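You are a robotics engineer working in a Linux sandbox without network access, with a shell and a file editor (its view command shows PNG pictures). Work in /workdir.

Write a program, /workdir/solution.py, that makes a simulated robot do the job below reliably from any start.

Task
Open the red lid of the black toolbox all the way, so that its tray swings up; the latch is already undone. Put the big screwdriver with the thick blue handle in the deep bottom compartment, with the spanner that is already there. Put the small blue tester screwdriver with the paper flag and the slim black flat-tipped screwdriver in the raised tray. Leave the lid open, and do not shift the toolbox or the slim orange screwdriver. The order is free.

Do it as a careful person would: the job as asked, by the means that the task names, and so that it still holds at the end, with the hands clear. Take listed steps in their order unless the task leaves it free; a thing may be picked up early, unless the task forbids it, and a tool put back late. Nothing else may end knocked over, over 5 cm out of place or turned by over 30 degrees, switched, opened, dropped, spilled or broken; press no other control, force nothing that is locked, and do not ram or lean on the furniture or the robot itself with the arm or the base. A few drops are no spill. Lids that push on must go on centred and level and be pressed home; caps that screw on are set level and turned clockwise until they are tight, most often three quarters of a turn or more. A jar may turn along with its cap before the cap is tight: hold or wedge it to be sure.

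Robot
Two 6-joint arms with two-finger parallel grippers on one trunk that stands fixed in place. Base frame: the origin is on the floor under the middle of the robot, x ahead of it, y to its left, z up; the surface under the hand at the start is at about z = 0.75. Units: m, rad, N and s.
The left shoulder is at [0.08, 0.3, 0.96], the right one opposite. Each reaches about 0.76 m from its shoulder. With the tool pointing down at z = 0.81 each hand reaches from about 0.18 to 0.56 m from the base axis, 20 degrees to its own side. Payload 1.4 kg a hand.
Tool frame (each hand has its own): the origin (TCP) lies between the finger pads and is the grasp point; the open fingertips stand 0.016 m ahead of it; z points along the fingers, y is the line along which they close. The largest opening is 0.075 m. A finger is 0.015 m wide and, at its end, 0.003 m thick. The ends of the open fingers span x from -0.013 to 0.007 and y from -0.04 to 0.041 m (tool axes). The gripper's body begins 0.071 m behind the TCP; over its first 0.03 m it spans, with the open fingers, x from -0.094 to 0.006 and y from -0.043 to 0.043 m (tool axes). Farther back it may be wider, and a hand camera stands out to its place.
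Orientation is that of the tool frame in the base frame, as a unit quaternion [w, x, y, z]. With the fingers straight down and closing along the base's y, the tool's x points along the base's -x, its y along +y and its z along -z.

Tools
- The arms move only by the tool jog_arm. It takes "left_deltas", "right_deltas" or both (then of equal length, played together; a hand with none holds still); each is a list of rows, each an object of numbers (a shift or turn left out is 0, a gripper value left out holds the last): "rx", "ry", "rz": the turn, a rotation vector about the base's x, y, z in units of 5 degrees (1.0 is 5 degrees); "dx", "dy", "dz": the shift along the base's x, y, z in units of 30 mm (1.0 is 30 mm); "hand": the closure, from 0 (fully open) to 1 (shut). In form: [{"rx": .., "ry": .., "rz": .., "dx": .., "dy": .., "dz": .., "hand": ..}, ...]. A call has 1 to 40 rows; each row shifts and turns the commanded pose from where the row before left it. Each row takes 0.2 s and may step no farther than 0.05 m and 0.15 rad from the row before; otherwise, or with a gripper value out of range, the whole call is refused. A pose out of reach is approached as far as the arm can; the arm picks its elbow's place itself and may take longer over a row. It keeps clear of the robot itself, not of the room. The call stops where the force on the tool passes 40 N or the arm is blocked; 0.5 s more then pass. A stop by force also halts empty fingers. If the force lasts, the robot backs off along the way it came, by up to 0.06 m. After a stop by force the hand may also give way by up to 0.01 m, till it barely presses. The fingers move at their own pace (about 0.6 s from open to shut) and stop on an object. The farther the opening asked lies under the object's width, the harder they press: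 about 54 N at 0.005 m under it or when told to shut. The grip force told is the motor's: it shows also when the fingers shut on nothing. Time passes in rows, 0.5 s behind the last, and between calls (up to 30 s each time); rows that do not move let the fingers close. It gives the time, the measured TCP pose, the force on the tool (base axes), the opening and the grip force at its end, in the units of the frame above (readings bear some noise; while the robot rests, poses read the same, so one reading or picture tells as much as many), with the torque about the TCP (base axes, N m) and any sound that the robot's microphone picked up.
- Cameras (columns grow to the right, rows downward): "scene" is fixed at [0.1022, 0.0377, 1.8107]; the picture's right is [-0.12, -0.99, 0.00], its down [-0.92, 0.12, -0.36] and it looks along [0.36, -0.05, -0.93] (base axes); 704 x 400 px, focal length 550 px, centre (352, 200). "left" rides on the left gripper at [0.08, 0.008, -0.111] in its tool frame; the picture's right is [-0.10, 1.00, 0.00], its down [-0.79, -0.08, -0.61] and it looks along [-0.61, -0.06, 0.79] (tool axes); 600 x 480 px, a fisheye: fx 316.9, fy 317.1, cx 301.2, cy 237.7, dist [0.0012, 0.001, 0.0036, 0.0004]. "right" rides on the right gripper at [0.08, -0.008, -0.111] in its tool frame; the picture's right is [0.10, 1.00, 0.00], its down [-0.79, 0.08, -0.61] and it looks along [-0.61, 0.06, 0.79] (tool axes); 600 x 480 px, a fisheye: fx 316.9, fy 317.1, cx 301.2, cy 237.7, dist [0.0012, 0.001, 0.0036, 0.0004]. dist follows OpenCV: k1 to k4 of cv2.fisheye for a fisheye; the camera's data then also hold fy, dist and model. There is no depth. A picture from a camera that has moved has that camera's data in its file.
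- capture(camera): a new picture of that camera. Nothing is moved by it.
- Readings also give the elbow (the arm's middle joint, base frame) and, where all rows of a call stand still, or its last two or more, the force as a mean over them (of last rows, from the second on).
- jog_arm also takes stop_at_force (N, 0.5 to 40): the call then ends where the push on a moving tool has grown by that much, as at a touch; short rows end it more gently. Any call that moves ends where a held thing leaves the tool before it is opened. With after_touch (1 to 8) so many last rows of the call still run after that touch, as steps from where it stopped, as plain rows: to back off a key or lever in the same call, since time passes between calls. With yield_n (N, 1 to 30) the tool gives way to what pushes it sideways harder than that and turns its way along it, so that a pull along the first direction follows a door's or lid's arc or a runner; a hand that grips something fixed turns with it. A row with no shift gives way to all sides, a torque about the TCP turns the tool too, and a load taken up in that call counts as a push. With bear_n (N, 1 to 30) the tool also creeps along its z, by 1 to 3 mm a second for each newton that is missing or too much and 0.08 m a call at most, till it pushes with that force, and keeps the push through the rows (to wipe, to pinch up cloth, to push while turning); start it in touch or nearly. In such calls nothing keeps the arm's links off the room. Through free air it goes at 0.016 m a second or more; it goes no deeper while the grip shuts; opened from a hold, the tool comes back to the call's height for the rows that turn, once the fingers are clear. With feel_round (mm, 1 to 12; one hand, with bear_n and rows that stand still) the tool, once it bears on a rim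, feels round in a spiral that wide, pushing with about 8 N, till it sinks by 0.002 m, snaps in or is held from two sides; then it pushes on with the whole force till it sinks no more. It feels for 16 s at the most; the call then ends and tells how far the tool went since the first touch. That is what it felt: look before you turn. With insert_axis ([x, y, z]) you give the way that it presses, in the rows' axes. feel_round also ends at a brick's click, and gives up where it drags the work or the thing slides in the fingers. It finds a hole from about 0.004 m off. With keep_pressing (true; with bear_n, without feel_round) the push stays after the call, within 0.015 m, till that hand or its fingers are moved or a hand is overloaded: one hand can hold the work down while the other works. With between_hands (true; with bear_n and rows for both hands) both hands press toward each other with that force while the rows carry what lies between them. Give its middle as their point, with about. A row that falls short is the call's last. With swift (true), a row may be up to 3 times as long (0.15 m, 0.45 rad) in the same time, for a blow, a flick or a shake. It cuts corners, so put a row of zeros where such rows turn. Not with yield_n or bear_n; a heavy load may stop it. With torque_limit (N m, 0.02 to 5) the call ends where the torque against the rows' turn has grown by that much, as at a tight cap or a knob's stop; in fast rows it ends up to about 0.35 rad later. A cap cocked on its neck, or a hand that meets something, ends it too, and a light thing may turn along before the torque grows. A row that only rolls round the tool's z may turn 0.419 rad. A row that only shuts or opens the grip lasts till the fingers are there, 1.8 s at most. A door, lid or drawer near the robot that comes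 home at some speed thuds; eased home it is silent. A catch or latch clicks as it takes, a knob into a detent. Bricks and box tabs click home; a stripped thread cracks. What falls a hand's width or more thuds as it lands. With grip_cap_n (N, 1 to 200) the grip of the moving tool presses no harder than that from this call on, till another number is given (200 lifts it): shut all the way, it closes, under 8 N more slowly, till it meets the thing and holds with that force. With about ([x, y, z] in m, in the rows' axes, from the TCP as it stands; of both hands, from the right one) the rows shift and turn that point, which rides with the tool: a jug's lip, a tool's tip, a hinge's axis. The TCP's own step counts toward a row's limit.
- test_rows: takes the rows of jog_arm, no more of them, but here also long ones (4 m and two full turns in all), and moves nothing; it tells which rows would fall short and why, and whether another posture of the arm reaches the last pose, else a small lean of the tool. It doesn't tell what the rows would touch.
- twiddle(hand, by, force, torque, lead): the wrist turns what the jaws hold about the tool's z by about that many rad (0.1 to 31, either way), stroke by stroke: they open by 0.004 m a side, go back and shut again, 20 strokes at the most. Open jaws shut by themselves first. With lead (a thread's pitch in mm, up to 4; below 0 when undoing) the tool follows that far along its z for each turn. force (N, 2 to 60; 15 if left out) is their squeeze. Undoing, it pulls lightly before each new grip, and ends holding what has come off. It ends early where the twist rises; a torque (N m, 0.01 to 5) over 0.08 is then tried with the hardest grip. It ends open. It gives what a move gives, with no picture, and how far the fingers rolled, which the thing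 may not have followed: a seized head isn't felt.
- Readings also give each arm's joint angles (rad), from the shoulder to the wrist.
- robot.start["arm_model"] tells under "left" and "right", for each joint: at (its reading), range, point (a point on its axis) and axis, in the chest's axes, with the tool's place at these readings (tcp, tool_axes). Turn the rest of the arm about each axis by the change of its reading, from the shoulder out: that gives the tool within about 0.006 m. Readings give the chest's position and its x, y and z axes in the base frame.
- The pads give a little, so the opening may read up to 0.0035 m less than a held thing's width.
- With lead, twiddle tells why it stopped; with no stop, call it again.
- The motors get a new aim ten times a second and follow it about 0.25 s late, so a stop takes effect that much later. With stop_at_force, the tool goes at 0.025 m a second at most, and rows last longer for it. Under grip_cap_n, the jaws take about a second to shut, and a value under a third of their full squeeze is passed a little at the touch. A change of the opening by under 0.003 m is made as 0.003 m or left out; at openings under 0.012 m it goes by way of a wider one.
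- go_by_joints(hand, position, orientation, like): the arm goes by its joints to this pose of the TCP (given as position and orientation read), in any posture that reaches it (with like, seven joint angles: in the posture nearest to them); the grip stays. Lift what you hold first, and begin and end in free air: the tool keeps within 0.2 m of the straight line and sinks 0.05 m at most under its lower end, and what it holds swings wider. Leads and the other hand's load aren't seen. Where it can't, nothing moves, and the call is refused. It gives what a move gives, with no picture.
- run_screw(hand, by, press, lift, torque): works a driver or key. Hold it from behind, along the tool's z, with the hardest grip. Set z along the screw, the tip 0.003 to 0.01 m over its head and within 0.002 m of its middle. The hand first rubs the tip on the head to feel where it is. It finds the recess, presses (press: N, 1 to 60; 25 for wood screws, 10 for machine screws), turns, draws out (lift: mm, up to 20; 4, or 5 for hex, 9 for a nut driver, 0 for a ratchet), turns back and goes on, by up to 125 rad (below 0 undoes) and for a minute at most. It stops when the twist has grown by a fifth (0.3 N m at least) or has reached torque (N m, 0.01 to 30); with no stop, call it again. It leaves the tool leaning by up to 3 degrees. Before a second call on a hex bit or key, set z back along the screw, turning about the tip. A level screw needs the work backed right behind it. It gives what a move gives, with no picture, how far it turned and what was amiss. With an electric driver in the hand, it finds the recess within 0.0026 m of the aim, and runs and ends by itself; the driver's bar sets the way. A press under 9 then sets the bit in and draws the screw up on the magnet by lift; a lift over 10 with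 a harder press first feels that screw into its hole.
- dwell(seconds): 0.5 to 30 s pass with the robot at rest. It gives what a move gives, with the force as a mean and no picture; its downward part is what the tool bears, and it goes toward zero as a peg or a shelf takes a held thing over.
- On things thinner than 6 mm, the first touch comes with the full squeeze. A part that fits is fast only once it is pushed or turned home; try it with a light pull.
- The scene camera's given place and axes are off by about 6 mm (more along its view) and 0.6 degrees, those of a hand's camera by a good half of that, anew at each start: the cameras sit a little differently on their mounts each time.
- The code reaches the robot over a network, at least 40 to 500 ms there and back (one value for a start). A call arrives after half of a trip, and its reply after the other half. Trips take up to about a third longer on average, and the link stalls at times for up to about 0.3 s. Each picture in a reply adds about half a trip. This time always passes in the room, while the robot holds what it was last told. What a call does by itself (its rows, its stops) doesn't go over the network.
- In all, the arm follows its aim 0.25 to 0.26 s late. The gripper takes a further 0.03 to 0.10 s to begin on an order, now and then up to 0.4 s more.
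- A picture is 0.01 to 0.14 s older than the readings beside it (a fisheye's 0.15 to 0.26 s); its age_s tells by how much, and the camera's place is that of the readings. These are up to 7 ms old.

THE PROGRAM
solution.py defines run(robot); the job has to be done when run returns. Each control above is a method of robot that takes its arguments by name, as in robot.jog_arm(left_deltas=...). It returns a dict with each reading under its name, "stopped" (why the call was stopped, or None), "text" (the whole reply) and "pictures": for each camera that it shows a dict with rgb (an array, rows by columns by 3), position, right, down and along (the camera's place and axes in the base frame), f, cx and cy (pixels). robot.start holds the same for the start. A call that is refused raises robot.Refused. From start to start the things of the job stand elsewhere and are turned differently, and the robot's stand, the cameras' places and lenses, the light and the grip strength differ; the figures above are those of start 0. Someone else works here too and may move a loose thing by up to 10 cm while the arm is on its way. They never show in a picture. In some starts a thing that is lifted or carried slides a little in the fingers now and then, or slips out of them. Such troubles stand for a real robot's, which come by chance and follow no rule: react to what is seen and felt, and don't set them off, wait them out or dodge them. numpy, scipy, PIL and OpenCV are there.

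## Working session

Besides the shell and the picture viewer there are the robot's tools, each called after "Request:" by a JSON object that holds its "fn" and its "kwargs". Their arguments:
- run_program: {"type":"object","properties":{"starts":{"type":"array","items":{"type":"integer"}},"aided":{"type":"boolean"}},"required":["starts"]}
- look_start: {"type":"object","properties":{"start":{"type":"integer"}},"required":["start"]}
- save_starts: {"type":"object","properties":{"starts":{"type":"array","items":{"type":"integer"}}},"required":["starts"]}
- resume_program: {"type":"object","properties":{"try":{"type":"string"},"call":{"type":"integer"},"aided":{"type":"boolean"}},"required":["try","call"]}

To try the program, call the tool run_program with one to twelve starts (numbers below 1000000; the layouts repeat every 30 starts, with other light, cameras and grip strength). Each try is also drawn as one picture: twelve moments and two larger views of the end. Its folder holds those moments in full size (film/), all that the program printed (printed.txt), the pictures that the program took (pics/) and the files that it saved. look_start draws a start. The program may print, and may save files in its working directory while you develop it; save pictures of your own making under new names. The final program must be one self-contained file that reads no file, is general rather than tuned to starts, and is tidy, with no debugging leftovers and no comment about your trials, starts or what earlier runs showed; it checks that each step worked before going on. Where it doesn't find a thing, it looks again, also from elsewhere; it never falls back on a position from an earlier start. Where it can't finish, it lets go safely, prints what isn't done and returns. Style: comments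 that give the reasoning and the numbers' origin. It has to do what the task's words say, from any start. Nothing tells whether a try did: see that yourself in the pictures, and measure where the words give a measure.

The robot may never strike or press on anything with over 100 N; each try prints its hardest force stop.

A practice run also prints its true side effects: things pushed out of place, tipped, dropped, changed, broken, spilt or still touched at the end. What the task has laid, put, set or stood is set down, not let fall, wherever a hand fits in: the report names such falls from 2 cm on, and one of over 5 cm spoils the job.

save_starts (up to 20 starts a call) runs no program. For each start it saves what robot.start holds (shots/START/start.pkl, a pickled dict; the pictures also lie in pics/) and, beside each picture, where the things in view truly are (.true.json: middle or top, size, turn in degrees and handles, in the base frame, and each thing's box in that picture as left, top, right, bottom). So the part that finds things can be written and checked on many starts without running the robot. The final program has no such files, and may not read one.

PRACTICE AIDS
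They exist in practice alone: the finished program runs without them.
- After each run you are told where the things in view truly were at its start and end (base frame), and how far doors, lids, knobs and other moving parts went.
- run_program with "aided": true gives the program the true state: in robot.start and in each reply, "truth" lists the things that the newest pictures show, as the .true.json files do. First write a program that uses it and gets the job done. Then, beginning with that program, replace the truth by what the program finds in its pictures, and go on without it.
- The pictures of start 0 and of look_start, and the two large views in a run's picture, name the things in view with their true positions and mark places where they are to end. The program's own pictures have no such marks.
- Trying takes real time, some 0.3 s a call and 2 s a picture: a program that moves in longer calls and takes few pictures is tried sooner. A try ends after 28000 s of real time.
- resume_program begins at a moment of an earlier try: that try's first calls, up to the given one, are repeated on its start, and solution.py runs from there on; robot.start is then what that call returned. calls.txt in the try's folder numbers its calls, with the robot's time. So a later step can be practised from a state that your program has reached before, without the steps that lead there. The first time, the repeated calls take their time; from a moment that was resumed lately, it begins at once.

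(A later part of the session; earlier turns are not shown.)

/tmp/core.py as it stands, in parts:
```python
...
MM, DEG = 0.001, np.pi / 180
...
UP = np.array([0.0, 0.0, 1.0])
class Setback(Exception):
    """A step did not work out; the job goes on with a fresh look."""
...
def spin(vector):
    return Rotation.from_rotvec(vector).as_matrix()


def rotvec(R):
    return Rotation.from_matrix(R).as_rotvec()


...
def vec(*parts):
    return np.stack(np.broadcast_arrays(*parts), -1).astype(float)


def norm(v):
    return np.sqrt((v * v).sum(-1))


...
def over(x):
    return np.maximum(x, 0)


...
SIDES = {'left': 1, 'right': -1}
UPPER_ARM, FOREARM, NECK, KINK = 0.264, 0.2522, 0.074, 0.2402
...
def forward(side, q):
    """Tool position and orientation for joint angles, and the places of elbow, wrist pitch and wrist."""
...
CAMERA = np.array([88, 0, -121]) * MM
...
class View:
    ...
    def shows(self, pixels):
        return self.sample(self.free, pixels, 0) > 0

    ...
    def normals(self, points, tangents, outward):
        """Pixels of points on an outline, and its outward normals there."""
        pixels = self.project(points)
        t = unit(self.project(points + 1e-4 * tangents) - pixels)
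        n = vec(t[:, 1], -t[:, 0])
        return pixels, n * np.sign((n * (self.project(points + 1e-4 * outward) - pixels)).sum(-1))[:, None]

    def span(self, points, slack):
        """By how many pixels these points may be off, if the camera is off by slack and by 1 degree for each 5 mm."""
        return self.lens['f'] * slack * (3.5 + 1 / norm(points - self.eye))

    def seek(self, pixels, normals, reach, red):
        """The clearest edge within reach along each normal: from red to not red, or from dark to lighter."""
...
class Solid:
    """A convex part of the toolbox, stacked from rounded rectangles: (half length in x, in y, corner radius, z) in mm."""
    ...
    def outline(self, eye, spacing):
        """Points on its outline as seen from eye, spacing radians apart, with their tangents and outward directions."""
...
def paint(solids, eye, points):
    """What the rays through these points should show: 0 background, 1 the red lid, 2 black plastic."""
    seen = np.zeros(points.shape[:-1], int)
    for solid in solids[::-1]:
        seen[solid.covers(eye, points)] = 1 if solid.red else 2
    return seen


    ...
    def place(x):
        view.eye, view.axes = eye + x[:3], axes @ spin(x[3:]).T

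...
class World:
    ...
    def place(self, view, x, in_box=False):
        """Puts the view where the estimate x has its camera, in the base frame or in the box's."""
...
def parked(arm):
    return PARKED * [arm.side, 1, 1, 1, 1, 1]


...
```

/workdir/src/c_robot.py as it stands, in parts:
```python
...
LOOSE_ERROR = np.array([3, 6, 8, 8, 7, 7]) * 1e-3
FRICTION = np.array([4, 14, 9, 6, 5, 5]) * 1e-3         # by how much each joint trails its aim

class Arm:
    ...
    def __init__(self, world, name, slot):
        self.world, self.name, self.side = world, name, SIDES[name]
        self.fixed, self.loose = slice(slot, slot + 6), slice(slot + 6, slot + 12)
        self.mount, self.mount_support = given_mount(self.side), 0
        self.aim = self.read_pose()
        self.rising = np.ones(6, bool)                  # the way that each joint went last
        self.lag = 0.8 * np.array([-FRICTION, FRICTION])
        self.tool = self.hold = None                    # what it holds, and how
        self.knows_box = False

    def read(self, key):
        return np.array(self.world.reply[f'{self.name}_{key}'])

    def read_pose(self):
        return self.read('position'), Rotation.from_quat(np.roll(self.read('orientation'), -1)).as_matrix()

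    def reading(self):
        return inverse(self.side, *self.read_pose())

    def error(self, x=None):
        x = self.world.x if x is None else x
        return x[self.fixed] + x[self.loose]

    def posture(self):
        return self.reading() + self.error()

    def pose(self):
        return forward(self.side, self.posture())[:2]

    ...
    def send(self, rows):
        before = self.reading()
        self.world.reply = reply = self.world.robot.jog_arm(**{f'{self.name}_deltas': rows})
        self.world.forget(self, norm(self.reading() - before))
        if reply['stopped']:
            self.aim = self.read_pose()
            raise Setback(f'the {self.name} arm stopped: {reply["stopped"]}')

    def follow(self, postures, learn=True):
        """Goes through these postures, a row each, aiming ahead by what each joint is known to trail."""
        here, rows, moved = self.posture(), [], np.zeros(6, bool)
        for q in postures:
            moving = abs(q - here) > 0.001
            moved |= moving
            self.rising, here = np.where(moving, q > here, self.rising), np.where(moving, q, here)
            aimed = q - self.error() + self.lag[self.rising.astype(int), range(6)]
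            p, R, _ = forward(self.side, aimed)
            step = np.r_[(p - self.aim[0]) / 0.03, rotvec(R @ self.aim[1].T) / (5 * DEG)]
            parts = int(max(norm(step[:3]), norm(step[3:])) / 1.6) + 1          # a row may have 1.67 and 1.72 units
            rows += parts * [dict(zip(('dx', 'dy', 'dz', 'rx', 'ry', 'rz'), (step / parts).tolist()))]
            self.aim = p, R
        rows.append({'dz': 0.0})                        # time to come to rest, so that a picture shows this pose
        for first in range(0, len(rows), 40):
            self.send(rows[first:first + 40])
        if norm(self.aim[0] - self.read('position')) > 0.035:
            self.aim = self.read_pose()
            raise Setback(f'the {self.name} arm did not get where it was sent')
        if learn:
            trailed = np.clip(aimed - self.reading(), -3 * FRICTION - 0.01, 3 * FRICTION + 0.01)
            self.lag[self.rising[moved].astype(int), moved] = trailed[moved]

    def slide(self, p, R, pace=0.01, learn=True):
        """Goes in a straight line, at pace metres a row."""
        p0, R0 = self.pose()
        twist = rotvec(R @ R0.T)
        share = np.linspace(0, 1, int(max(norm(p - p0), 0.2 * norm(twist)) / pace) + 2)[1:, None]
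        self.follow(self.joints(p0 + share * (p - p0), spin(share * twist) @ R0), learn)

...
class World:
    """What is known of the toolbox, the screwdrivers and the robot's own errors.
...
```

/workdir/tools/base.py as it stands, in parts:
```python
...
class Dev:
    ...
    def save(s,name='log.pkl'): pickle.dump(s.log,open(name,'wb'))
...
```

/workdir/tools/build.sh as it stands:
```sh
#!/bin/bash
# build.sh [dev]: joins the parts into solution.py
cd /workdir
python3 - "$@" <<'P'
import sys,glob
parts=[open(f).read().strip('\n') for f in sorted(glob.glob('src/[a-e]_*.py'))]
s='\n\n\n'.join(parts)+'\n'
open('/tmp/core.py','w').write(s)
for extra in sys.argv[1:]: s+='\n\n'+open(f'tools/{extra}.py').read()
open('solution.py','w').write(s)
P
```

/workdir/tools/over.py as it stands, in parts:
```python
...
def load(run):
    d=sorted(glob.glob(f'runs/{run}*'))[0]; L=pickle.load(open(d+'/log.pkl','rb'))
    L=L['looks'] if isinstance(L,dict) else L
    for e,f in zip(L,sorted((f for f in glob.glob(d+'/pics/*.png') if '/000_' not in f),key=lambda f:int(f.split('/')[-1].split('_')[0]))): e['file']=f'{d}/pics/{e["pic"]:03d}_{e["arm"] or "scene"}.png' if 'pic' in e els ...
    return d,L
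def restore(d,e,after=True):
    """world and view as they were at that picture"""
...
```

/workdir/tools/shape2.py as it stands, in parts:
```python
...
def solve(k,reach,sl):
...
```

```bash
cd /workdir; cat /tmp/t1.py | head -50; python3 - <<'E'
import sys; sys.path.insert(0,'tools')
from over import *
np.set_printoptions(precision=3,suppress=True,linewidth=200)
M=pickle.load(open('runs/010_start1/log.pkl','rb'))['moves']
for m in M[8:14]:
    p,R,l=forward(SIDES[m['arm']],m['after']); print(m['n'],m['arm'],m['after'],p,p+R@CAMERA,l[2],l[1])
L=pickle.load(open('/tmp/L.pkl','rb'))
print([(k,L[k]['toolbox']['centre'][:2]) for k in sorted(L,key=lambda k:L[k]['toolbox']['centre'][0])])
E
```

```text
import pickle,time,sys
exec(open('/tmp/core.py').read())
from PIL import Image
np.set_printoptions(precision=1,suppress=True,linewidth=170)
class Robot: pass
L=pickle.load(open('runs/008_start0/log.pkl','rb'))
r=Robot(); r.start=pickle.load(open('shots/0/start.pkl','rb'))
t0=time.time(); w=World(r); print('world',time.time()-t0)
arm=w.arms[1]; arm.calibrate(View(r.start['pictures']['right'],arm)); print(arm.mount_support)
r.capture=lambda camera: r.start
t0=time.time(); v=w.look_from_above(); print(w.is_open,w.x[:9]*1e3,time.time()-t0)
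for e in L[:3]:
    w.reply=e['state']; r.capture=lambda camera: e
    t0=time.time(); v=w.look(arm); print(v.fits,w.x[:3]*1e3,arm.error()*1e3,(w.to_box(arm.pose()[0]+arm.pose()[1]@[0.001,0.0375,0.0145]))*1e3,(w.to_box(arm.pose()[0]+arm.pose()[1]@[0.001,-0.0375,0.0145]))*1e3,time.time()-t0)
w.reply=L[-2]['state']; r.capture=lambda camera: L[-1]
t0=time.time(); v=w.look_from_above(); print(w.is_open,w.x[:9]*1e3,time.time()-t0)
for e in L[-4:-1]:
    w.reply=e['state']; r.capture=lambda camera: e; w.forget(arm,0.5)
    v=w.capture(arm); print(w.fit_box(v,w.x,True)[2:])
    t0=time.time(); v=w.look(arm); print(v.fits,w.x[:3]*1e3,arm.error()*1e3,time.time()-t0)
12 left [-1.436  0.785  1.668 -0.59   1.268 -1.083] [ 0.287 -0.104  0.89 ] [ 0.18  -0.002  0.911] [ 0.118 -0.127  0.914] [ 0.109 -0.064  0.952]
14 left [-1.367  0.836  1.661 -0.728  1.194 -1.176] [ 0.317 -0.105  0.879] [ 0.212 -0.001  0.899] [ 0.148 -0.125  0.904] [ 0.134 -0.06   0.935]
15 left [-1.364  0.845  1.657 -0.748  1.191 -1.193] [ 0.319 -0.106  0.878] [ 0.214 -0.002  0.898] [ 0.15  -0.126  0.903] [ 0.136 -0.06   0.933]
16 left [-1.367  0.841  1.655 -0.722  1.193 -1.174] [ 0.318 -0.105  0.877] [ 0.212 -0.002  0.898] [ 0.148 -0.126  0.903] [ 0.135 -0.061  0.935]
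17 left [-1.363  0.842  1.654 -0.735  1.195 -1.183] [ 0.319 -0.105  0.879] [ 0.213 -0.002  0.899] [ 0.15  -0.127  0.904] [ 0.136 -0.061  0.934]
20 left [-1.364  0.841  1.654 -0.743  1.198 -1.188] [ 0.319 -0.105  0.88 ] [ 0.213 -0.002  0.899] [ 0.15  -0.127  0.905] [ 0.136 -0.061  0.935]Traceback (most recent call last):
  File "<stdin>", line 8, in <module>
  File "<stdin>", line 8, in <lambda>
KeyError: 'toolbox'
```

```bash
cd /workdir; cat > /tmp/k3.py <<'E'
import sys,re; sys.path.insert(0,'tools')
from over import *
from scipy.optimize import differential_evolution
np.set_printoptions(precision=3,suppress=True,linewidth=200)
B,F=pickle.load(open('/tmp/k.pkl','rb'))
B=np.array([b for b,t in B if 'body' in t]); F=np.array(F)
extra=np.array([[-1.26,0.974,1.513,-1.138,0.905,1.595],[-1.297,1.002,1.444,-0.936,1.052,1.652]])
B=np.vstack([B]+[extra]*4); F=np.vstack([F]+5*[[[-1.436,0.785,1.668,-0.59,1.268,-1.083],[-1.364,0.845,1.657,-0.748,1.191,-1.193]]])
H=np.array([[0,37,10,5],[0,-37,10,5],[-80,29,-84,16],[-80,-29,-84,16],[-8,29,-84,16],[-8,-29,-84,16],[-44,0,-125,36],[88,0,-121,22]])*MM
def pts(Q):
    p,R,l=forward(1,Q); return np.concatenate([p[:,None]+H[:,:3]@np.swapaxes(R,1,2),l[:,1:]],1)
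rad=np.r_[H[:,3],0.03,0.03]
PB,PF=pts(B),pts(F); PF=PF[PF[...,0].min(1)<0.25]
def sd(v): return norm(over(v))+np.minimum(v.max(-1),0)
def dist(P,x):
    d1=sd(vec(P[...,0]-x[0],abs(P[...,1])-x[1],P[...,2]-x[2]))
    d2=sd(vec(P[...,0]-x[3],abs(abs(P[...,1])-0.3)-x[4],P[...,2]-x[5]))
    d3=sd(vec(P[...,0]-x[6],abs(P[...,1])-x[7],P[...,2]-x[8]))
    d4=sd(vec(P[...,0]-x[9],abs(abs(P[...,1])-0.3)-x[10],P[...,2]-x[11]))
    return (np.minimum(np.minimum(d1,d2),np.minimum(d3,d4))-rad).min(1)-x[12]
def cost(x):
    b=dist(PB,x); f=dist(PF,x)
    return np.minimum(abs(b),0.03).mean()+5*over(-f).mean()
r=differential_evolution(cost,[(0.0,0.2),(0.2,0.5),(0.7,0.95),(0.05,0.2),(0.0,0.15),(0.8,1.0),(-0.05,0.12),(0,0.4),(0.85,1.4),(0.0,0.15),(0,0.1),(0.95,1.2),(0,0.05)],seed=0,maxiter=200,popsize=8)
x=r.x; print(x,r.fun); b=dist(PB,x); print(np.sort(b)[::6]); print((dist(PF,x)<-0.005).mean(), b[-2:],dist(PF,x)[-2:])
for i in np.argsort(-b)[:8]: print(round(b[i],3),B[i],PB[i,[0,7,9]].ravel())
E
OMP_NUM_THREADS=1 python3 /tmp/k3.py; ls runs/010_start18/film | head -20
```

```text
[0.168 0.425 0.864 0.093 0.055 1.    0.033 0.127 0.925 0.13  0.001 1.036 0.   ] 0.00881523421906475
[-0.073 -0.017 -0.014 -0.01  -0.007 -0.005 -0.004 -0.003 -0.002 -0.001 -0.    -0.    -0.     0.001  0.001  0.002  0.002  0.004  0.006  0.008  0.008  0.009  0.012  0.015  0.016  0.018  0.021]
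0.0111731843575419 [0.016 0.008] [0.008 0.004]
0.035 [-1.554  0.888  0.855  1.115  1.282 -0.195] [ 0.25  -0.138  1.     0.117 -0.045  1.015  0.068 -0.176  1.009]
0.028 [ 1.409  0.483  2.205  0.396 -0.682  0.744] [0.198 0.438 0.771 0.181 0.43  0.932 0.099 0.537 0.894]
0.025 [-0.964 -0.713  2.169  1.309 -0.019 -1.222] [0.188 0.204 0.942 0.201 0.313 1.061 0.122 0.211 1.115]
0.024 [-0.147  0.08   2.218  1.271  0.515 -1.402] [0.204 0.411 0.878 0.259 0.408 1.03  0.242 0.273 0.997]
0.021 [ 0.727 -0.035  2.047  1.417 -0.509 -0.057] [0.152 0.313 0.923 0.119 0.332 1.081 0.211 0.434 1.052]
0.02 [ 0.373  0.694  2.081  1.026 -0.818  1.243] [0.22  0.202 0.858 0.329 0.277 0.952 0.266 0.381 0.882]
0.02 [ 0.341  0.519  2.26   0.631 -0.655  1.217] [0.199 0.211 0.806 0.275 0.242 0.945 0.253 0.368 0.889]
0.02 [-1.253  0.673  1.469  1.219  0.7    0.24 ] [ 0.27   0.09   0.88   0.135  0.089  0.971  0.174 -0.046  0.964]
00_0s.png
01_17s.png
02_45s.png
03_73s.png
04_90s.png
05_114s.png
06_141s.png
07_173s.png
08_215s.png
09_266s.png
10_301s.png
11_337s.png
```

```bash
cd /workdir; python3 - <<'E'
s=open('src/c_robot.py').read()
old=s[s.index("    def follow(self"):s.index("    def slide(self")]
new='''    def follow(self, postures, free=True):
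        """Goes through these postures, a row each. Unless it is free, it may be meeting something on the way."""
        expected, rows = self.reading(), []
        for q in np.array(postures) - self.error():
            # A joint that is to move is aimed ahead by what friction makes it trail. The shoulder's grows with its load.
            friction = FRICTION * [1, UPPER_ARM * np.sin(q[1]) + FOREARM * np.sin(q[1] + q[2]) + 0.05, 1, 1, 1, 1]
            aimed = q + friction * np.clip((q - expected) / 0.002, -1, 1)
            expected = np.clip(expected, aimed - friction, aimed + friction)
            p, R, _ = forward(self.side, aimed)
            step = np.r_[(p - self.aim[0]) / 0.03, rotvec(R @ self.aim[1].T) / (5 * DEG)]
            parts = int(max(norm(step[:3]), norm(step[3:])) / 1.6) + 1          # a row may have 1.67 and 1.72 units
            rows += parts * [dict(zip(('dx', 'dy', 'dz', 'rx', 'ry', 'rz'), (step / parts).tolist()))]
            self.aim = p, R
        rows.append({'dz': 0.0})                        # time to come to rest, so that a picture shows this pose
        for first in range(0, len(rows), 40):
            self.send(rows[first:first + 40])
        (p, R), (P, Q, _) = self.read_pose(), forward(self.side, expected)
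        shift, twist = p - P, rotvec(R @ Q.T)
        if norm(shift) > 0.025 or norm(twist) > 3 * DEG:
            self.aim = p, R                             # the robot goes on from as far as it got
            raise Setback(f'the {self.name} arm did not get where it was sent')
        if free:                                        # part of what is left is sag, and will be there next time too
            self.aim = self.aim[0] + GAIN * shift, spin(GAIN * twist) @ self.aim[1]

'''
s=s.replace(old,new)
s=s.replace("FRICTION = np.array([4, 14, 9, 6, 5, 5]) * 1e-3         # by how much each joint trails its aim","FRICTION = np.array([3, 32, 5, 4, 5, 4]) * 1e-3         # by how much each joint trails; the shoulder per metre of reach\nGAIN = 0.4")
s=s.replace("""        self.rising = np.ones(6, bool)                  # the way that each joint went last
        self.lag = 0.8 * np.array([-FRICTION, FRICTION])
""","")
s=s.replace("pace=0.01, learn=True","pace=0.01, free=True").replace("@ R0), learn)","@ R0), free)")
open('src/c_robot.py','w').write(s)
E
cat > tools/e8.py <<'E'
import pickle
def run(robot):
    global GAIN, FRICTION
    w = World(robot); L=[]; F0=FRICTION.copy()
    a,b=w.arms
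    for c in w.arms:
        p, R = c.pose(); c.slide(p + 0.07 * UP, R, 0.02)
    b.follow(np.linspace(b.posture(), parked(b), 19)[1:])
    np.set_printoptions(precision=1,suppress=True,linewidth=200)
    for q0 in ([0.6,0.5,1.6,0.7,0.1,0.3],[0.6,0.95,0.75,0.7,0.1,0.3],[0.2,0.6,1.75,-0.95,0.4,1.57]):
        a.follow(np.linspace(a.posture(), q0, 19)[1:])
        p0,R0,_=forward(1,np.array(q0)); print(q0,p0*1e3)
        for scale,GAIN in ((0.01,0.5),(0.7,0.0),(0.7,0.4),(1,0),(1,0.25),(1,0.6),(1.4,0.25)):
            FRICTION=F0*scale; rng=np.random.default_rng(0); E=[]; S=[]
            for k in range(12):
                p=p0+rng.normal(size=3)*0.007
                a.slide(p,R0); E.append((a.pose()[0]-p)/MM)
                a.slide(p,R0); S.append((a.pose()[0]-p)/MM)
            print('  ',scale,GAIN,'first',np.sqrt(np.mean(np.square(E),0)),'max',abs(np.array(E)).max().round(1),'second',np.sqrt(np.mean(np.square(S),0)),'max',abs(np.array(S)).max().round(1))
E
tools/build.sh e8
```

```text
(no output)
```

Request:
{"fn": "run_program", "kwargs": {"starts": [19], "aided": true}}

```text
start 19: the program ran to its end; ended at 568 s after 510 calls; force stops 0; side effects: toolbox lid was not taken as far as it goes; picture: runs/015_start19/film.png
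truly, at the start (base frame, m): toolbox lid middle [0.662, -0.05, 0.871], turned to -0.0 degrees (shut 0.0, open 120.0); big cross-head screwdriver middle [0.5, 0.157, 0.76], turned 121.0 degrees; mains tester screwdriver middle [0.569, -0.334, 0.756], turned 8.0 degrees; toolbox tray inside top [0.669, -0.075, 0.834], turned -90.0 degrees; slim flat screwdriver middle [0.639, 0.245, 0.755], turned -14.0 degrees; tester flag label middle [0.59, -0.352, 0.754], turned to 4.0 degrees (shut 0.0, open 170.0); toolbox latch middle [0.585, -0.05, 0.81], turned to 160.0 degrees (shut 0.0, open 160.0); slim cross-head screwdriver middle [0.731, -0.45, 0.755], turned 0.0 degrees; toolbox middle [0.659, -0.05, 0.797], turned -90.0 degrees; toolbox handle middle [0.691, -0.05, 0.88], turned to -0.0 degrees (shut 0.0, open 90.0)
truly, at the end (base frame, m): toolbox lid middle [0.662, -0.05, 0.871], turned to -0.0 degrees (shut 0.0, open 120.0); big cross-head screwdriver middle [0.5, 0.157, 0.76], turned 121.0 degrees; mains tester screwdriver middle [0.569, -0.334, 0.756], turned 8.0 degrees; toolbox tray inside top [0.669, -0.075, 0.834], turned -90.0 degrees; slim flat screwdriver middle [0.639, 0.245, 0.755], turned -14.0 degrees
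truly, parts that move: toolbox lid turns from 0 (shut) to 120 (open) degrees: -0 at the start, -0 to -0 on the way, -0 at the end; tester flag label turns from 0 (shut) to 170 (open) degrees: 4 at the start, 4 to 4 on the way, 4 at the end; toolbox latch turns from 0 (shut) to 160 (open) degrees: 160 at the start, 160 to 160 on the way, 160 at the end; toolbox handle turns from 0 (shut) to 90 (open) degrees: -0 at the start, -0 to -0 on the way, -0 at the end
[0.6, 0.5, 1.6, 0.7, 0.1, 0.3] [344.  498.7 819.8]
   0.01 0.5 first [2.  1.7 3.6] max 5.6 second [1.1 0.8 2.2] max 4.0
   0.7 0.0 first [1.1 1.3 1.8] max 4.0 second [1.  1.2 1.5] max 3.8
   0.7 0.4 first [1.4 1.1 1. ] max 2.8 second [1.4 0.8 0.8] max 2.5
   1 0 first [1.  0.9 0.9] max 2.1 second [1.  0.7 0.7] max 1.9
   1 0.25 first [0.9 1.1 0.8] max 2.3 second [0.8 0.5 0.8] max 1.8
   1 0.6 first [1.  1.  0.8] max 2.0 second [1.  0.5 0.8] max 2.0
   1.4 0.25 first [1.3 1.1 1.9] max 3.3 second [1.3 1.2 2.2] max 3.7
[0.6, 0.95, 0.75, 0.7, 0.1, 0.3] [523.3 621.3 849. ]
   0.01 0.5 first [1.3 2.2 7.8] max 15.9 second [1.1 1.3 4.2] max 6.9
   0.7 0.0 first [0.9 1.4 4.9] max 6.5 second [0.7 1.2 4.6] max 6.5
   0.7 0.4 first [0.7 1.5 2.5] max 6.6 second [0.6 0.9 2. ] max 5.2
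   1 0 first [1.1 1.5 2.3] max 4.4 second [0.6 1.2 1.7] max 2.9
   1 0.25 first [0.9 1.  2. ] max 3.4 second [0.7 0.7 2. ] max 4.3
   1 0.6 first [1.  1.1 2.4] max 4.1 second [0.7 0.8 2. ] max 4.2
   1.4 0.25 first [1.3 1.2 4.3] max 7.5 second [1.1 1.1 3.6] max 4.7
[0.2, 0.6, 1.75, -0.95, 0.4, 1.57] [636.3 441.6 983.6]
   0.01 0.5 first [2.1 2.  7. ] max 17.3 second [1.2 1.  4. ] max 7.6
   0.7 0.0 first [1.3 1.5 2.1] max 4.5 second [1.2 1.5 2.1] max 4.0
   0.7 0.4 first [1.2 1.4 2.9] max 5.8 second [0.6 0.8 1.7] max 3.7
   1 0 first [1.4 0.7 1.9] max 3.8 second [1.  0.9 2. ] max 3.9
   1 0.25 first [0.9 1.  1.6] max 2.8 second [0.7 0.7 1.4] max 2.5
   1 0.6 first [1.  1.  1.6] max 3.2 second [0.5 0.7 1.2] max 3.0
   1.4 0.25 first [0.6 0.7 2.7] max 5.8 second [0.6 0.7 1.8] max 3.1
```

```bash
cd /workdir; sed -i 's/^GAIN = 0.4$//; s/GAIN \* shift, spin(GAIN \* twist)/0.3 * shift, spin(0.3 * twist)/' src/c_robot.py; tools/build.sh dev; for r in 009_start0 010_start25; do grep "fit .*open=True" runs/$r/printed.txt | sed 's/box err.*lid [0-9.]*//' | cut -c1-120; done; OMP_NUM_THREADS=1 python3 tools/over.py 010_start25 0
```

```text
[  9    17s] fit scene open=True good 63 share 0.24 -0.0 0.0s
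[ 38    80s] fit scene open=True good 149 share 0.60  0.0s
[ 41    94s] fit left open=True good 62 share 0.59  tcp [-99.7 238.   52.3] moved [ 1.4  0.4 -0.2] err [  3.7  24.3  -9.
[ 45    98s] fit left open=True good 62 share 0.59  tcp [-101.   242.    54.7] moved [-0.9 -0.2 -0.8] err [  3.3  25.   
[ 58   121s] fit left open=True good 51 share 0.59  tcp [-6.  17.4 84.3] moved [-4.1  1.   1.2] err [  0.7  18.5  -6.4  
[ 60   124s] fit left open=True good 76 share 0.50  tcp [-5.6 38.6 53. ] moved [-3.2 -2.3  0.4] err [ -0.5  14.8  -0.8  
[ 65   132s] fit left open=True good 108 share 0.68  tcp [-47.9  10.7 171.7] moved [-3.5  0.8 -2.1] err [  1.1  17.4   0
[ 67   141s] fit scene open=True good 156 share 0.63  0.0s
[ 70   155s] fit left open=True good 0 share 0.00  tcp [ 30.3 303.7  54.7] moved [0. 0. 0.] err [  4.1  19.5  -6.2  61.8
[ 76   162s] fit left open=True good 0 share 0.00  tcp [ 25.9 313.1  49.2] moved [0. 0. 0.] err [  4.1  19.5  -6.2  61.8
[ 82   169s] fit left open=True good 0 share 0.00  tcp [ 28.7 302.5  53.9] moved [0. 0. 0.] err [  4.1  19.5  -6.2  61.8
[ 84   177s] fit scene open=True good 151 share 0.61  0.0s
[ 87   191s] fit left open=True good 0 share 0.00  tcp [ 28.8 298.4  54.2] moved [0. 0. 0.] err [  4.5  19.6  -6.4  61.9
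[ 93   198s] fit left open=True good 0 share 0.00  tcp [ 34.8 299.8  49.6] moved [0. 0. 0.] err [  4.5  19.6  -6.4  61.9
[ 95   200s] fit left open=True good 0 share 0.00  tcp [ 34.5 306.4  53. ] moved [0. 0. 0.] err [  4.5  19.6  -6.4  61.9
[101   207s] fit left open=True good 0 share 0.00  tcp [ 35.4 310.7  53.1] moved [0. 0. 0.] err [  4.5  19.6  -6.4  61.9
[119   240s] fit left open=True good 119 share 0.66  tcp [ 73.1  44.1 183.8] moved [-6.1  0.4 -1.9] err [  2.6  17.2  -2
[121   243s] fit left open=True good 103 share 0.66  tcp [ 67.8  28.4 151.4] moved [-2.8  0.6 -0.3] err [  3.6  15.4  -1
[127   262s] fit left open=True good 92 share 0.43  tcp [  9.6  29.3 253.7] moved [-1.6  0.5 -2.4] err [  5.8  21.5  -5.
[129   271s] fit scene open=True good 164 share 0.67  0.0s
[131   283s] fit right open=True good 132 share 0.80  tcp [-150.1    6.4  287.9] moved [-6.7 -3.7 -2.5] err [ 4.4 -0.3  
[134   289s] fit right open=True good 23 share 0.59  tcp [ -57.6 -238.1   52.3] moved [-2.6  0.5 -0.4] err [ 5.1 -3.4  9
[137   292s] fit right open=True good 24 share 0.60  tcp [ -48.2 -237.4   49.5] moved [-2.4 -0.5 -0.9] err [ 5.2 -1.1  8
[148   310s] fit right open=True good 142 share 0.84  tcp [ 73.7   2.3 166. ] moved [-8.4  4.2 -2.5] err [ 28.9  -3.7  1
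[150   313s] fit right open=True good 140 share 0.89  tcp [ 69.4   5.2 152.9] moved [-0.9  1.8  0.2] err [ 31.1  -3.9  1
[156   329s] fit right open=True good 102 share 0.61  tcp [ 21.4 -51.7 260.8] moved [-2.8 -1.8  1.2] err [ 26.5  -4.1  1
[158   336s] fit scene open=True good 161 share 0.66  0.0s
[  8    17s] fit scene open=True good 45 share 0.17 -0.0 0.1s
[ 35    78s] fit scene open=True good 169 share 0.62  0.1s
[ 38    95s] fit left open=True good 20 share 1.00  tcp [-41.8 223.2  54.6] moved [-3.1 -0.1 -1.4] err [ 10.2   4.4   4.
[ 49   115s] fit left open=True good 40 share 0.57  tcp [-179.7   78.9   42.1] moved [ 2.8 -2.4  2.4] err [ 12.4   0.9  
[ 51   119s] fit left open=True good 31 share 0.36  tcp [-198.1   37.5   38.8] moved [-0.5 -1.1 -0.8] err [ 13.9   5.5  
[ 56   127s] fit left open=True good 42 share 1.00  tcp [-233.1   13.3  172.2] moved [-2.4 -0.5 -1.7] err [ 13.7   6.6  
[ 58   135s] fit scene open=True good 166 share 0.61  0.1s
[ 60   147s] fit right open=True good 143 share 0.83  tcp [-146.2    7.2  294.3] moved [1.4 2.7 3.4] err [ 2.2 -2.8 -6.9
[ 63   153s] fit right open=True good 14 share 0.30  tcp [-196.3   45.    60.2] moved [1.7 1.  2. ] err [ 3.  -5.7 -9.  
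[ 73   173s] fit right open=True good 59 share 0.78  tcp [-16.2 -12.1  96.5] moved [-4.6  0.2 -2.4] err [  7.1  -3.3   1
[ 75   177s] fit right open=True good 74 share 0.65  tcp [ -6.4 -21.9  47. ] moved [-5.5 -0.9 -3.2] err [ 1.3 -1.4  1.8 
[ 80   186s] fit right open=True good 110 share 0.61  tcp [-37.5   2.1 172.3] moved [-0.8 -1.1  1.2] err [ 2.2 -4.6 -1.2
[ 82   194s] fit scene open=True good 165 share 0.61  0.1s
[ 85   209s] fit left open=True good 54 share 0.79  tcp [ 51.6 288.3  47.6] moved [-3.8 -3.3 -0.9] err [  5.    1.4   7.
[ 96   231s] fit left open=True good 70 share 0.96  tcp [-176.8 -163.4   51.3] moved [-2.  4. -3.] err [  6.9   5.7   2.
[ 98   233s] fit left open=True good 50 share 1.00  tcp [-203.8 -157.4   28.3] moved [-0.5  0.4 -0.9] err [  6.    6.4  
[103   245s] fit left open=True good 33 share 0.67  tcp [-237.6 -117.5  157.1] moved [-1.1 -1.4 -1.8] err [  6.6   8.8  
[105   254s] fit scene open=True good 168 share 0.62  0.1s
[108   267s] fit right open=True good 51 share 0.94  tcp [-197.6 -181.1   57.5] moved [ 0.6 -2.1 -1. ] err [  3.3  -1.2 
[122   289s] fit right open=True good 112 share 0.69  tcp [ 61.8 -67.4 168.4] moved [-4.9  1.  -1.8] err [ 4.6 -4.7  5.7
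[124   291s] fit right open=True good 116 share 0.88  tcp [ 66.5 -58.  154. ] moved [-1.1  0.  -0.2] err [ 5.8 -4.5  7.3
[130   311s] fit right open=True good 93 share 0.44  tcp [ 11.8 -47.4 264.8] moved [ 1.1  1.2 -1. ] err [  4.    1.    2
[132   320s] fit scene open=True good 171 share 0.63  0.1s
[135   331s] fit right open=True good 50 share 0.63  tcp [ -10.  -221.2   54.5] moved [0.6 2.5 1.7] err [ 6.  -6.1  3.5 
[148   352s] fit right open=True good 88 share 0.66  tcp [ 65.3 -21.5 170.9] moved [-1.8  2.1 -0.2] err [ 7.  -2.8  4.9 
[150   355s] fit right open=True good 72 share 0.69  tcp [ 71.   -2.7 152.6] moved [-0.4  0.5 -0.2] err [  8.2  -1.8   5
[156   373s] fit right open=True good 103 share 0.47  tcp [ 13.6 -63.3 260.6] moved [ 0.4 -1.7 -0.4] err [  4.9  -0.6   
[158   382s] fit scene open=True good 166 share 0.62  0.1s
[(8, None), (10, 'left'), (15, 'left'), (18, 'left'), (19, 'left'), (35, None), (38, 'left'), (49, 'left'), (51, 'left'), (56, 'left'), (58, None), (60, 'right'), (63, 'right'), (73, 'right'), (75, 'right'), (80, 'right'), (82, None), (85, 'left'), (96, 'left'), (98, 'left'), (103, 'left'), (105, None), (108, 'right'), (122, 'right'), (124, 'right'), (130, 'right'), (132, None), (135, 'right'), (148, 'right'), (150, 'right'), (156, 'right'), (158, None)]
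```

```bash
cd /workdir; OMP_NUM_THREADS=1 python3 tools/over.py 010_start25 60 75 80 122 130 156 >/dev/null
```

```text
Traceback (most recent call last):
  File "/workdir/tools/over.py", line 65, in <module>
    im=draw(*restore(d,e)); cv2.putText(im,str(e['n']),(5,15),0,0.5,(255,255,0)); ims.append(im)
             ~~~~~~~^^^^^
  File "/workdir/tools/over.py", line 28, in restore
    lens=dict(e['lens']); lens['rgb']=np.array(Image.open(e['file']).convert('RGB'))
                                               ~~~~~~~~~~^^^^^^^^^^^
FileNotFoundError: [Errno 2] No such file or directory: 'runs/010_start25/pics/073_right.png'
```

View /workdir/pics/a.png

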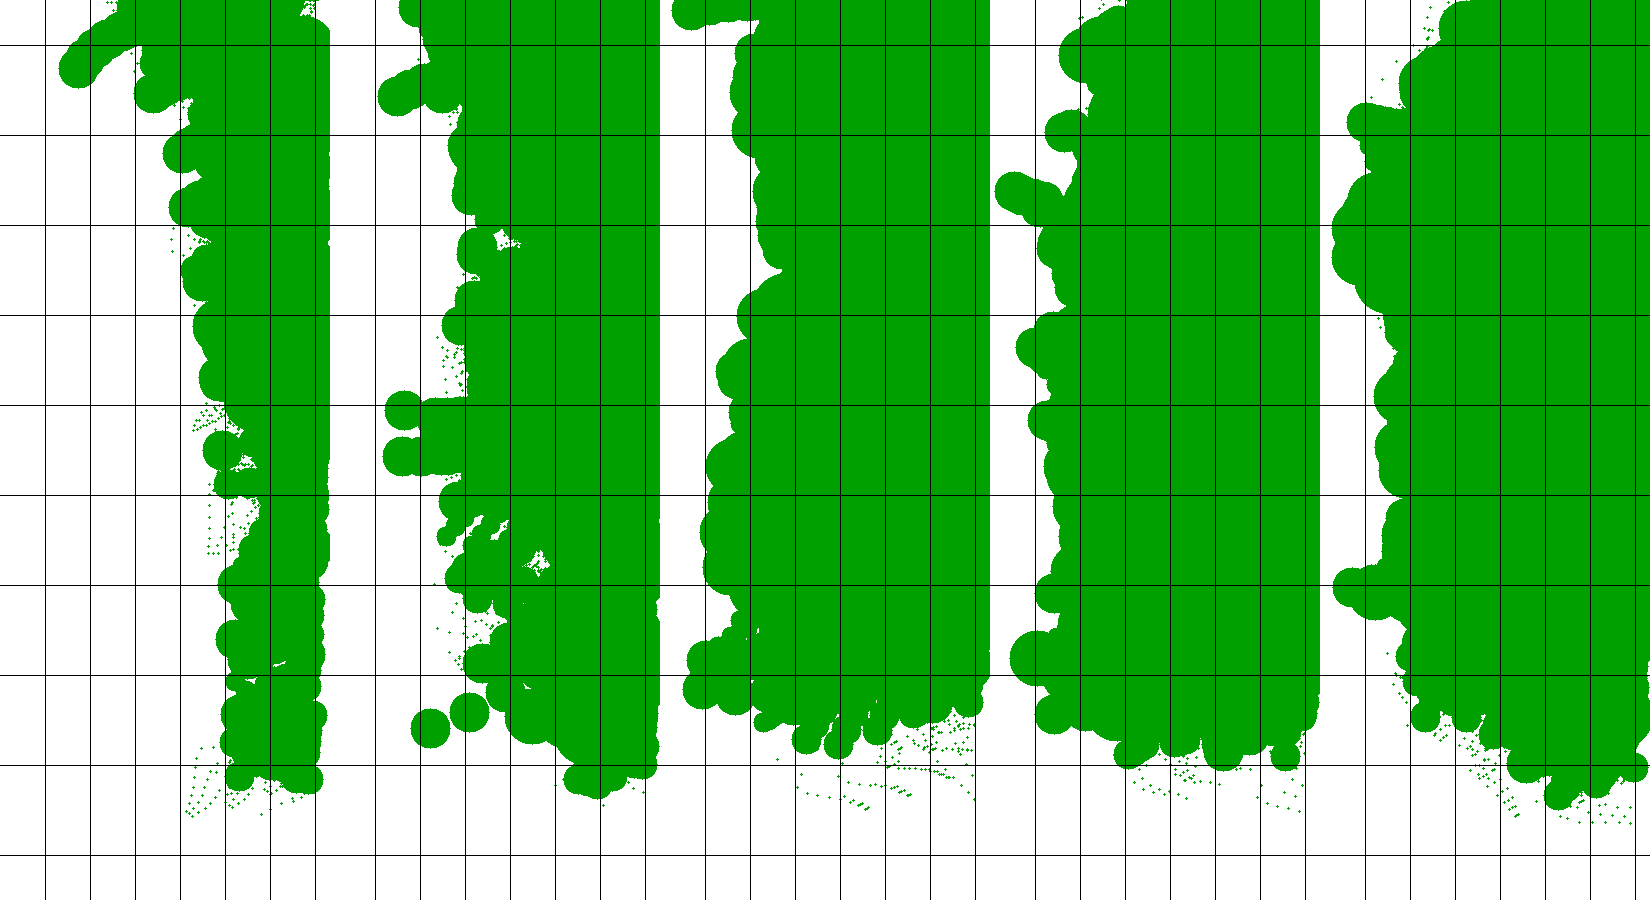

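```bash
cd /workdir; ls runs/010_start25/pics | grep png | tr '\n' ' '; ls runs/009_start0/pics | grep png | tr '\n' ' '
```

```text
000_left.png 000_right.png 000_scene.png 008_right.png 010_scene.png 013_left.png 019_left.png 023_left.png 024_left.png 046_scene.png 051_left.png 065_left.png 067_left.png 073_left.png 077_scene.png 080_right.png 083_right.png 095_right.png 098_right.png 104_right.png 106_scene.png 110_left.png 122_left.png 125_left.png 130_left.png 133_scene.png 136_right.png 152_right.png 154_right.png 161_right.png 163_scene.png 166_right.png 180_right.png 182_right.png 189_right.png 192_scene.png 000_left.png 000_right.png 000_scene.png 004_left.png 009_right.png 012_scene.png 015_left.png 021_left.png 027_left.png 030_left.png 050_scene.png 055_left.png 059_left.png 076_left.png 078_left.png 084_left.png 087_scene.png 091_left.png 097_left.png 104_left.png 107_scene.png 111_left.png 117_left.png 119_left.png 126_left.png 147_left.png 149_left.png 156_left.png 158_scene.png 160_right.png 164_right.png 167_right.png 179_right.png 181_right.png 188_right.png 190_scene.png 
```

```bash
cd /workdir; python3 - <<'E'
s=open('tools/over.py').read()
a=s.index("    for e,f in zip(L,"); b=s.index("    return d,L")
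s=s[:a]+"""    files=sorted((f for f in glob.glob(d+'/pics/*.png') if '/000_' not in f),key=lambda f:int(f.split('/')[-1].split('_')[0]))
    for e,f in zip(L,files[len(files)-len(L):]): e['file']=f; assert (e['arm'] or 'scene') in f
"""+s[b:]
open('tools/over.py','w').write(s)
E
OMP_NUM_THREADS=1 python3 tools/over.py 010_start25 60 75 80 122 130 156 >/dev/null
```

```text
(no output)
```

View /workdir/pics/a.png

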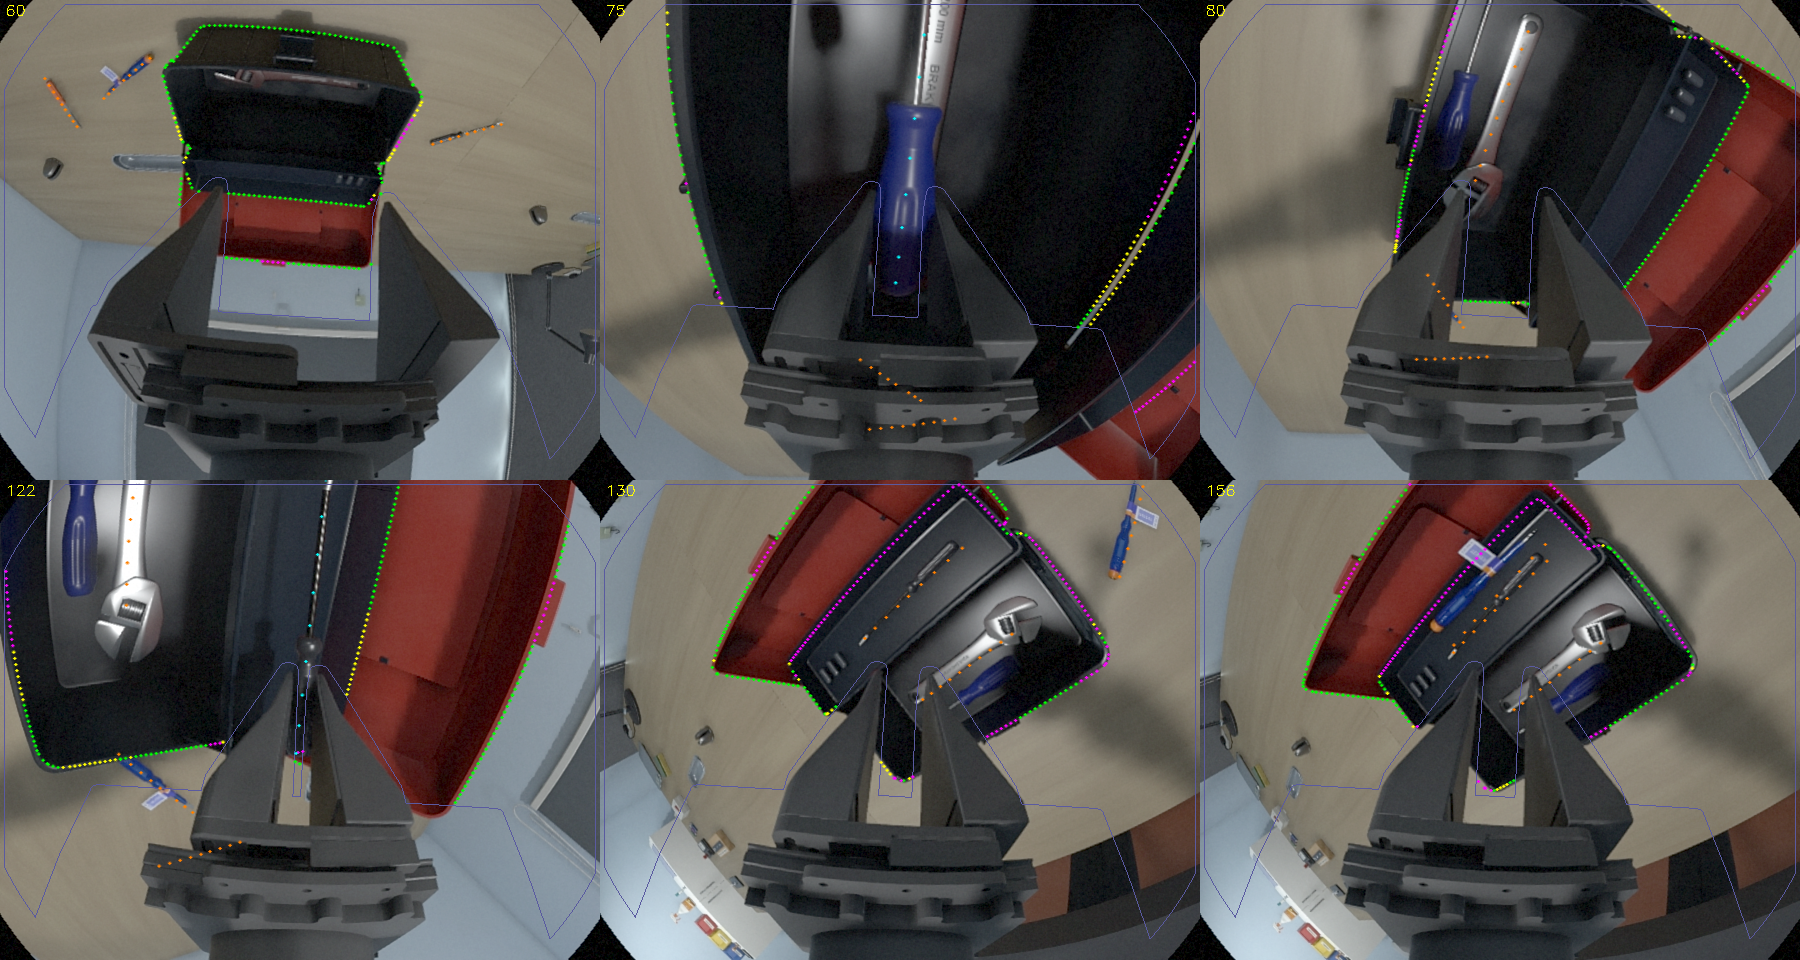

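```bash
cd /workdir; cat > tools/ba.py <<'E'
import sys; sys.path.insert(0,'tools')
import over as O
from over import *
from scipy.spatial import cKDTree
np.set_printoptions(precision=1,suppress=True,linewidth=200)
names='tx tX tY tr tz bX bY bz hx hz lidang rX rY rr rz0 rz1 oX oY oX2 oY2'.split()
P=np.array([83,35.5,124.5,5,136,33,122,110,75,95,120,69.2,138.5,15.1,85.3,95,61.9,127.2,67.3,135.])
SIG=np.array([5,5,5,3,5,5,5,5,2,2,1,0.3,0.3,0.5,0.5,0.5,0.5,0.5,0.5,0.5])
if len(sys.argv)>1: P=np.load('/tmp/ba.npy')
P0=P.copy()
def solids(P):
    d=dict(zip(names,P)); O.HINGE=np.array([d['hx'],0,d['hz']])*MM
    lid = Solid(True, [(69.8, 137.9, 13.8, 95), (64.6, 132.7, 10.4, 119.6), (62.6, 130.7, 12.7, 123.9),(56.5, 124.6, 13.3, 132.5)], swing=d['lidang']*DEG)
    rim = Solid(False, [(d['rX'], d['rY'], d['rr'], d['rz0']), (d['rX'], d['rY'], d['rr'], d['rz1'])])
    body = Solid(False, [(d['oX'], d['oY'], 15.4, 2.7), (d['oX2'], d['oY2'], 15.9, 85.3)])
    tray = Solid(False, [(d['bX'], d['bY'], d['tr'], d['bz']), (d['tX'], d['tY'], d['tr'], d['tz'])], x=d['tx'])
    return [tray,rim,body,lid]
V=[]
for run in sorted(glob.glob('runs/*_start*/log.pkl')):
    name=run.split('/')[1]
    if name<'009': continue
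    d,L=load(name)
    for e in L:
        f=[f for f in e.get('fits',[]) if f[3]]
        if not f or f[0][1]<85 or e['truth'].get('toolbox lid',{}).get('now',120)<119: continue
        if e['arm'] is None and sum(v.arm is None for v in V)>len(V)/4: continue
        w,v=restore(d,e); w.place(v,f[0][0],True); v.e0,v.a0=v.eye,v.axes; v.x=np.zeros(6); v.tag=(name,e['n']); V.append(v)
print(len(V))
def put(v,x): v.eye,v.axes=v.e0+x[:3],v.a0@spin(x[3:]).T
def res(v,S,hits):
    out=[]
    for s,(h,n0) in zip(S,hits):
        if not len(h): continue
        p,t,o=s.outline(v.eye,1.5/v.lens['f']); px,n=v.normals(p,t,o); i=cKDTree(px).query(h)[1]
        out.append(((px[i]-h)*n[i]).sum(-1))
    return np.concatenate(out)
for it,(slack,sc) in enumerate([(0.003,3),(0.003,2),(0.002,1.5),(0.0015,1),(0.001,1),(0.001,1)]):
    S=solids(P); Sp=[solids(P+0.2*np.eye(len(P))[k]) for k in range(len(P))]
    H=np.diag(1/SIG**2); g=(P-P0)/SIG**2; keep=[]; allr=[]; shares=[]
    for v in V:
        put(v,v.x); hits=[]; sought=0
        for s in S:
            pts,tan,outw=s.outline(v.eye,4/v.lens['f'])
            off=np.array([-5,-2,2,5])[:,None,None]/v.lens['f']*norm(pts-v.eye)[:,None]*outw
            fi,ins,outs,fo=paint(S,v.eye,pts+off); px,n=v.normals(pts,tan,outw)
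            plain=(ins==(1 if s.red else 2))&(ins!=outs)&(fo==outs)&(fi==ins)&v.shows(px); n[outs==1]*=-1; hh=[]
            for red in (True,False):
                c=plain&(((ins==1)|(outs==1))==red); h,ok=v.seek(px[c],n[c],v.span(pts[c],slack),red); hh.append(h[ok]); sought+=c.sum()
            hits.append((np.vstack(hh),None))
        r=res(v,S,hits); JP=np.array([(res(v,s,hits)-r)/0.2 for s in Sp]).T; JX=[]
        for k in range(6):
            put(v,v.x+2e-4*np.eye(6)[k]); JX.append((res(v,S,hits)-r)/2e-4)
        JX=np.array(JX).T; wgt=1/(1+(r/sc)**2)/(3*sc)**2
        pr=np.diag(1/np.repeat([0.004,0.012],3)**2)
        A=JX.T@(wgt[:,None]*JX)+pr; Bm=JX.T@(wgt[:,None]*JP); a=JX.T@(wgt*r)+pr@v.x
        H+=JP.T@(wgt[:,None]*JP)-Bm.T@np.linalg.solve(A,Bm); g+=JP.T@(wgt*r)-Bm.T@np.linalg.solve(A,a); keep.append((A,Bm,a)); allr.append(r); shares.append((abs(r)<2).sum()/sought)
    dP=-np.linalg.solve(H,g); P=P+dP
    for v,(A,Bm,a) in zip(V,keep): v.x=v.x-np.linalg.solve(A,a+Bm@dP)
    r=np.concatenate(allr); print(it,len(r),'med',np.median(abs(r)).round(2),'share',np.mean(shares).round(2),dict(zip(names,P.round(1).tolist())),flush=True)
print(dict(zip(names,np.sqrt(np.diag(np.linalg.inv(H))).round(1).tolist())))
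np.save('/tmp/ba.npy',P)
E
OMP_NUM_THREADS=1 python3 tools/ba.py
```

```text
38
0 7114 med 0.6 share 0.68 {'tx': 84.1, 'tX': 37.5, 'tY': 126.7, 'tr': 3.6, 'tz': 134.9, 'bX': 30.3, 'bY': 122.2, 'bz': 110.4, 'hx': 75.0, 'hz': 95.6, 'lidang': 120.2, 'rX': 69.2, 'rY': 138.3, 'rr': 15.1, 'rz0': 85.3, 'rz1': 94.8, 'oX': 62.1, 'oY': 127.1, 'oX2': 67.4, 'oY2': 135.0}
1 7234 med 0.58 share 0.74 {'tx': 84.5, 'tX': 38.7, 'tY': 127.6, 'tr': 3.6, 'tz': 134.2, 'bX': 29.5, 'bY': 122.6, 'bz': 111.1, 'hx': 74.9, 'hz': 96.0, 'lidang': 120.3, 'rX': 69.2, 'rY': 138.2, 'rr': 15.2, 'rz0': 85.3, 'rz1': 94.7, 'oX': 62.2, 'oY': 127.1, 'oX2': 67.5, 'oY2': 135.1}
2 6973 med 0.5 share 0.79 {'tx': 84.7, 'tX': 39.3, 'tY': 128.0, 'tr': 3.8, 'tz': 133.9, 'bX': 30.0, 'bY': 123.0, 'bz': 111.9, 'hx': 74.9, 'hz': 96.1, 'lidang': 120.4, 'rX': 69.1, 'rY': 138.1, 'rr': 15.1, 'rz0': 85.3, 'rz1': 94.7, 'oX': 62.3, 'oY': 126.9, 'oX2': 67.6, 'oY2': 135.2}
3 6915 med 0.44 share 0.81 {'tx': 84.9, 'tX': 39.6, 'tY': 128.2, 'tr': 4.1, 'tz': 133.8, 'bX': 29.8, 'bY': 123.4, 'bz': 112.2, 'hx': 75.0, 'hz': 96.2, 'lidang': 120.4, 'rX': 69.0, 'rY': 138.0, 'rr': 15.1, 'rz0': 85.4, 'rz1': 94.7, 'oX': 62.4, 'oY': 126.9, 'oX2': 67.8, 'oY2': 135.2}
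4 6917 med 0.38 share 0.81 {'tx': 84.9, 'tX': 39.8, 'tY': 128.3, 'tr': 4.8, 'tz': 133.7, 'bX': 30.3, 'bY': 123.5, 'bz': 112.4, 'hx': 75.0, 'hz': 96.1, 'lidang': 120.4, 'rX': 69.0, 'rY': 138.0, 'rr': 15.1, 'rz0': 85.3, 'rz1': 94.7, 'oX': 62.4, 'oY': 126.8, 'oX2': 67.8, 'oY2': 135.2}
5 6904 med 0.37 share 0.82 {'tx': 84.9, 'tX': 40.0, 'tY': 128.3, 'tr': 5.0, 'tz': 133.6, 'bX': 30.2, 'bY': 123.6, 'bz': 112.6, 'hx': 75.1, 'hz': 96.1, 'lidang': 120.4, 'rX': 69.0, 'rY': 138.0, 'rr': 15.1, 'rz0': 85.4, 'rz1': 94.7, 'oX': 62.4, 'oY': 126.8, 'oX2': 67.8, 'oY2': 135.2}
{'tx': 0.4, 'tX': 0.3, 'tY': 0.3, 'tr': 0.8, 'tz': 0.5, 'bX': 0.9, 'bY': 0.4, 'bz': 0.8, 'hx': 0.2, 'hz': 0.4, 'lidang': 0.4, 'rX': 0.2, 'rY': 0.2, 'rr': 0.4, 'rz0': 0.5, 'rz1': 0.4, 'oX': 0.3, 'oY': 0.4, 'oX2': 0.4, 'oY2': 0.4}
```

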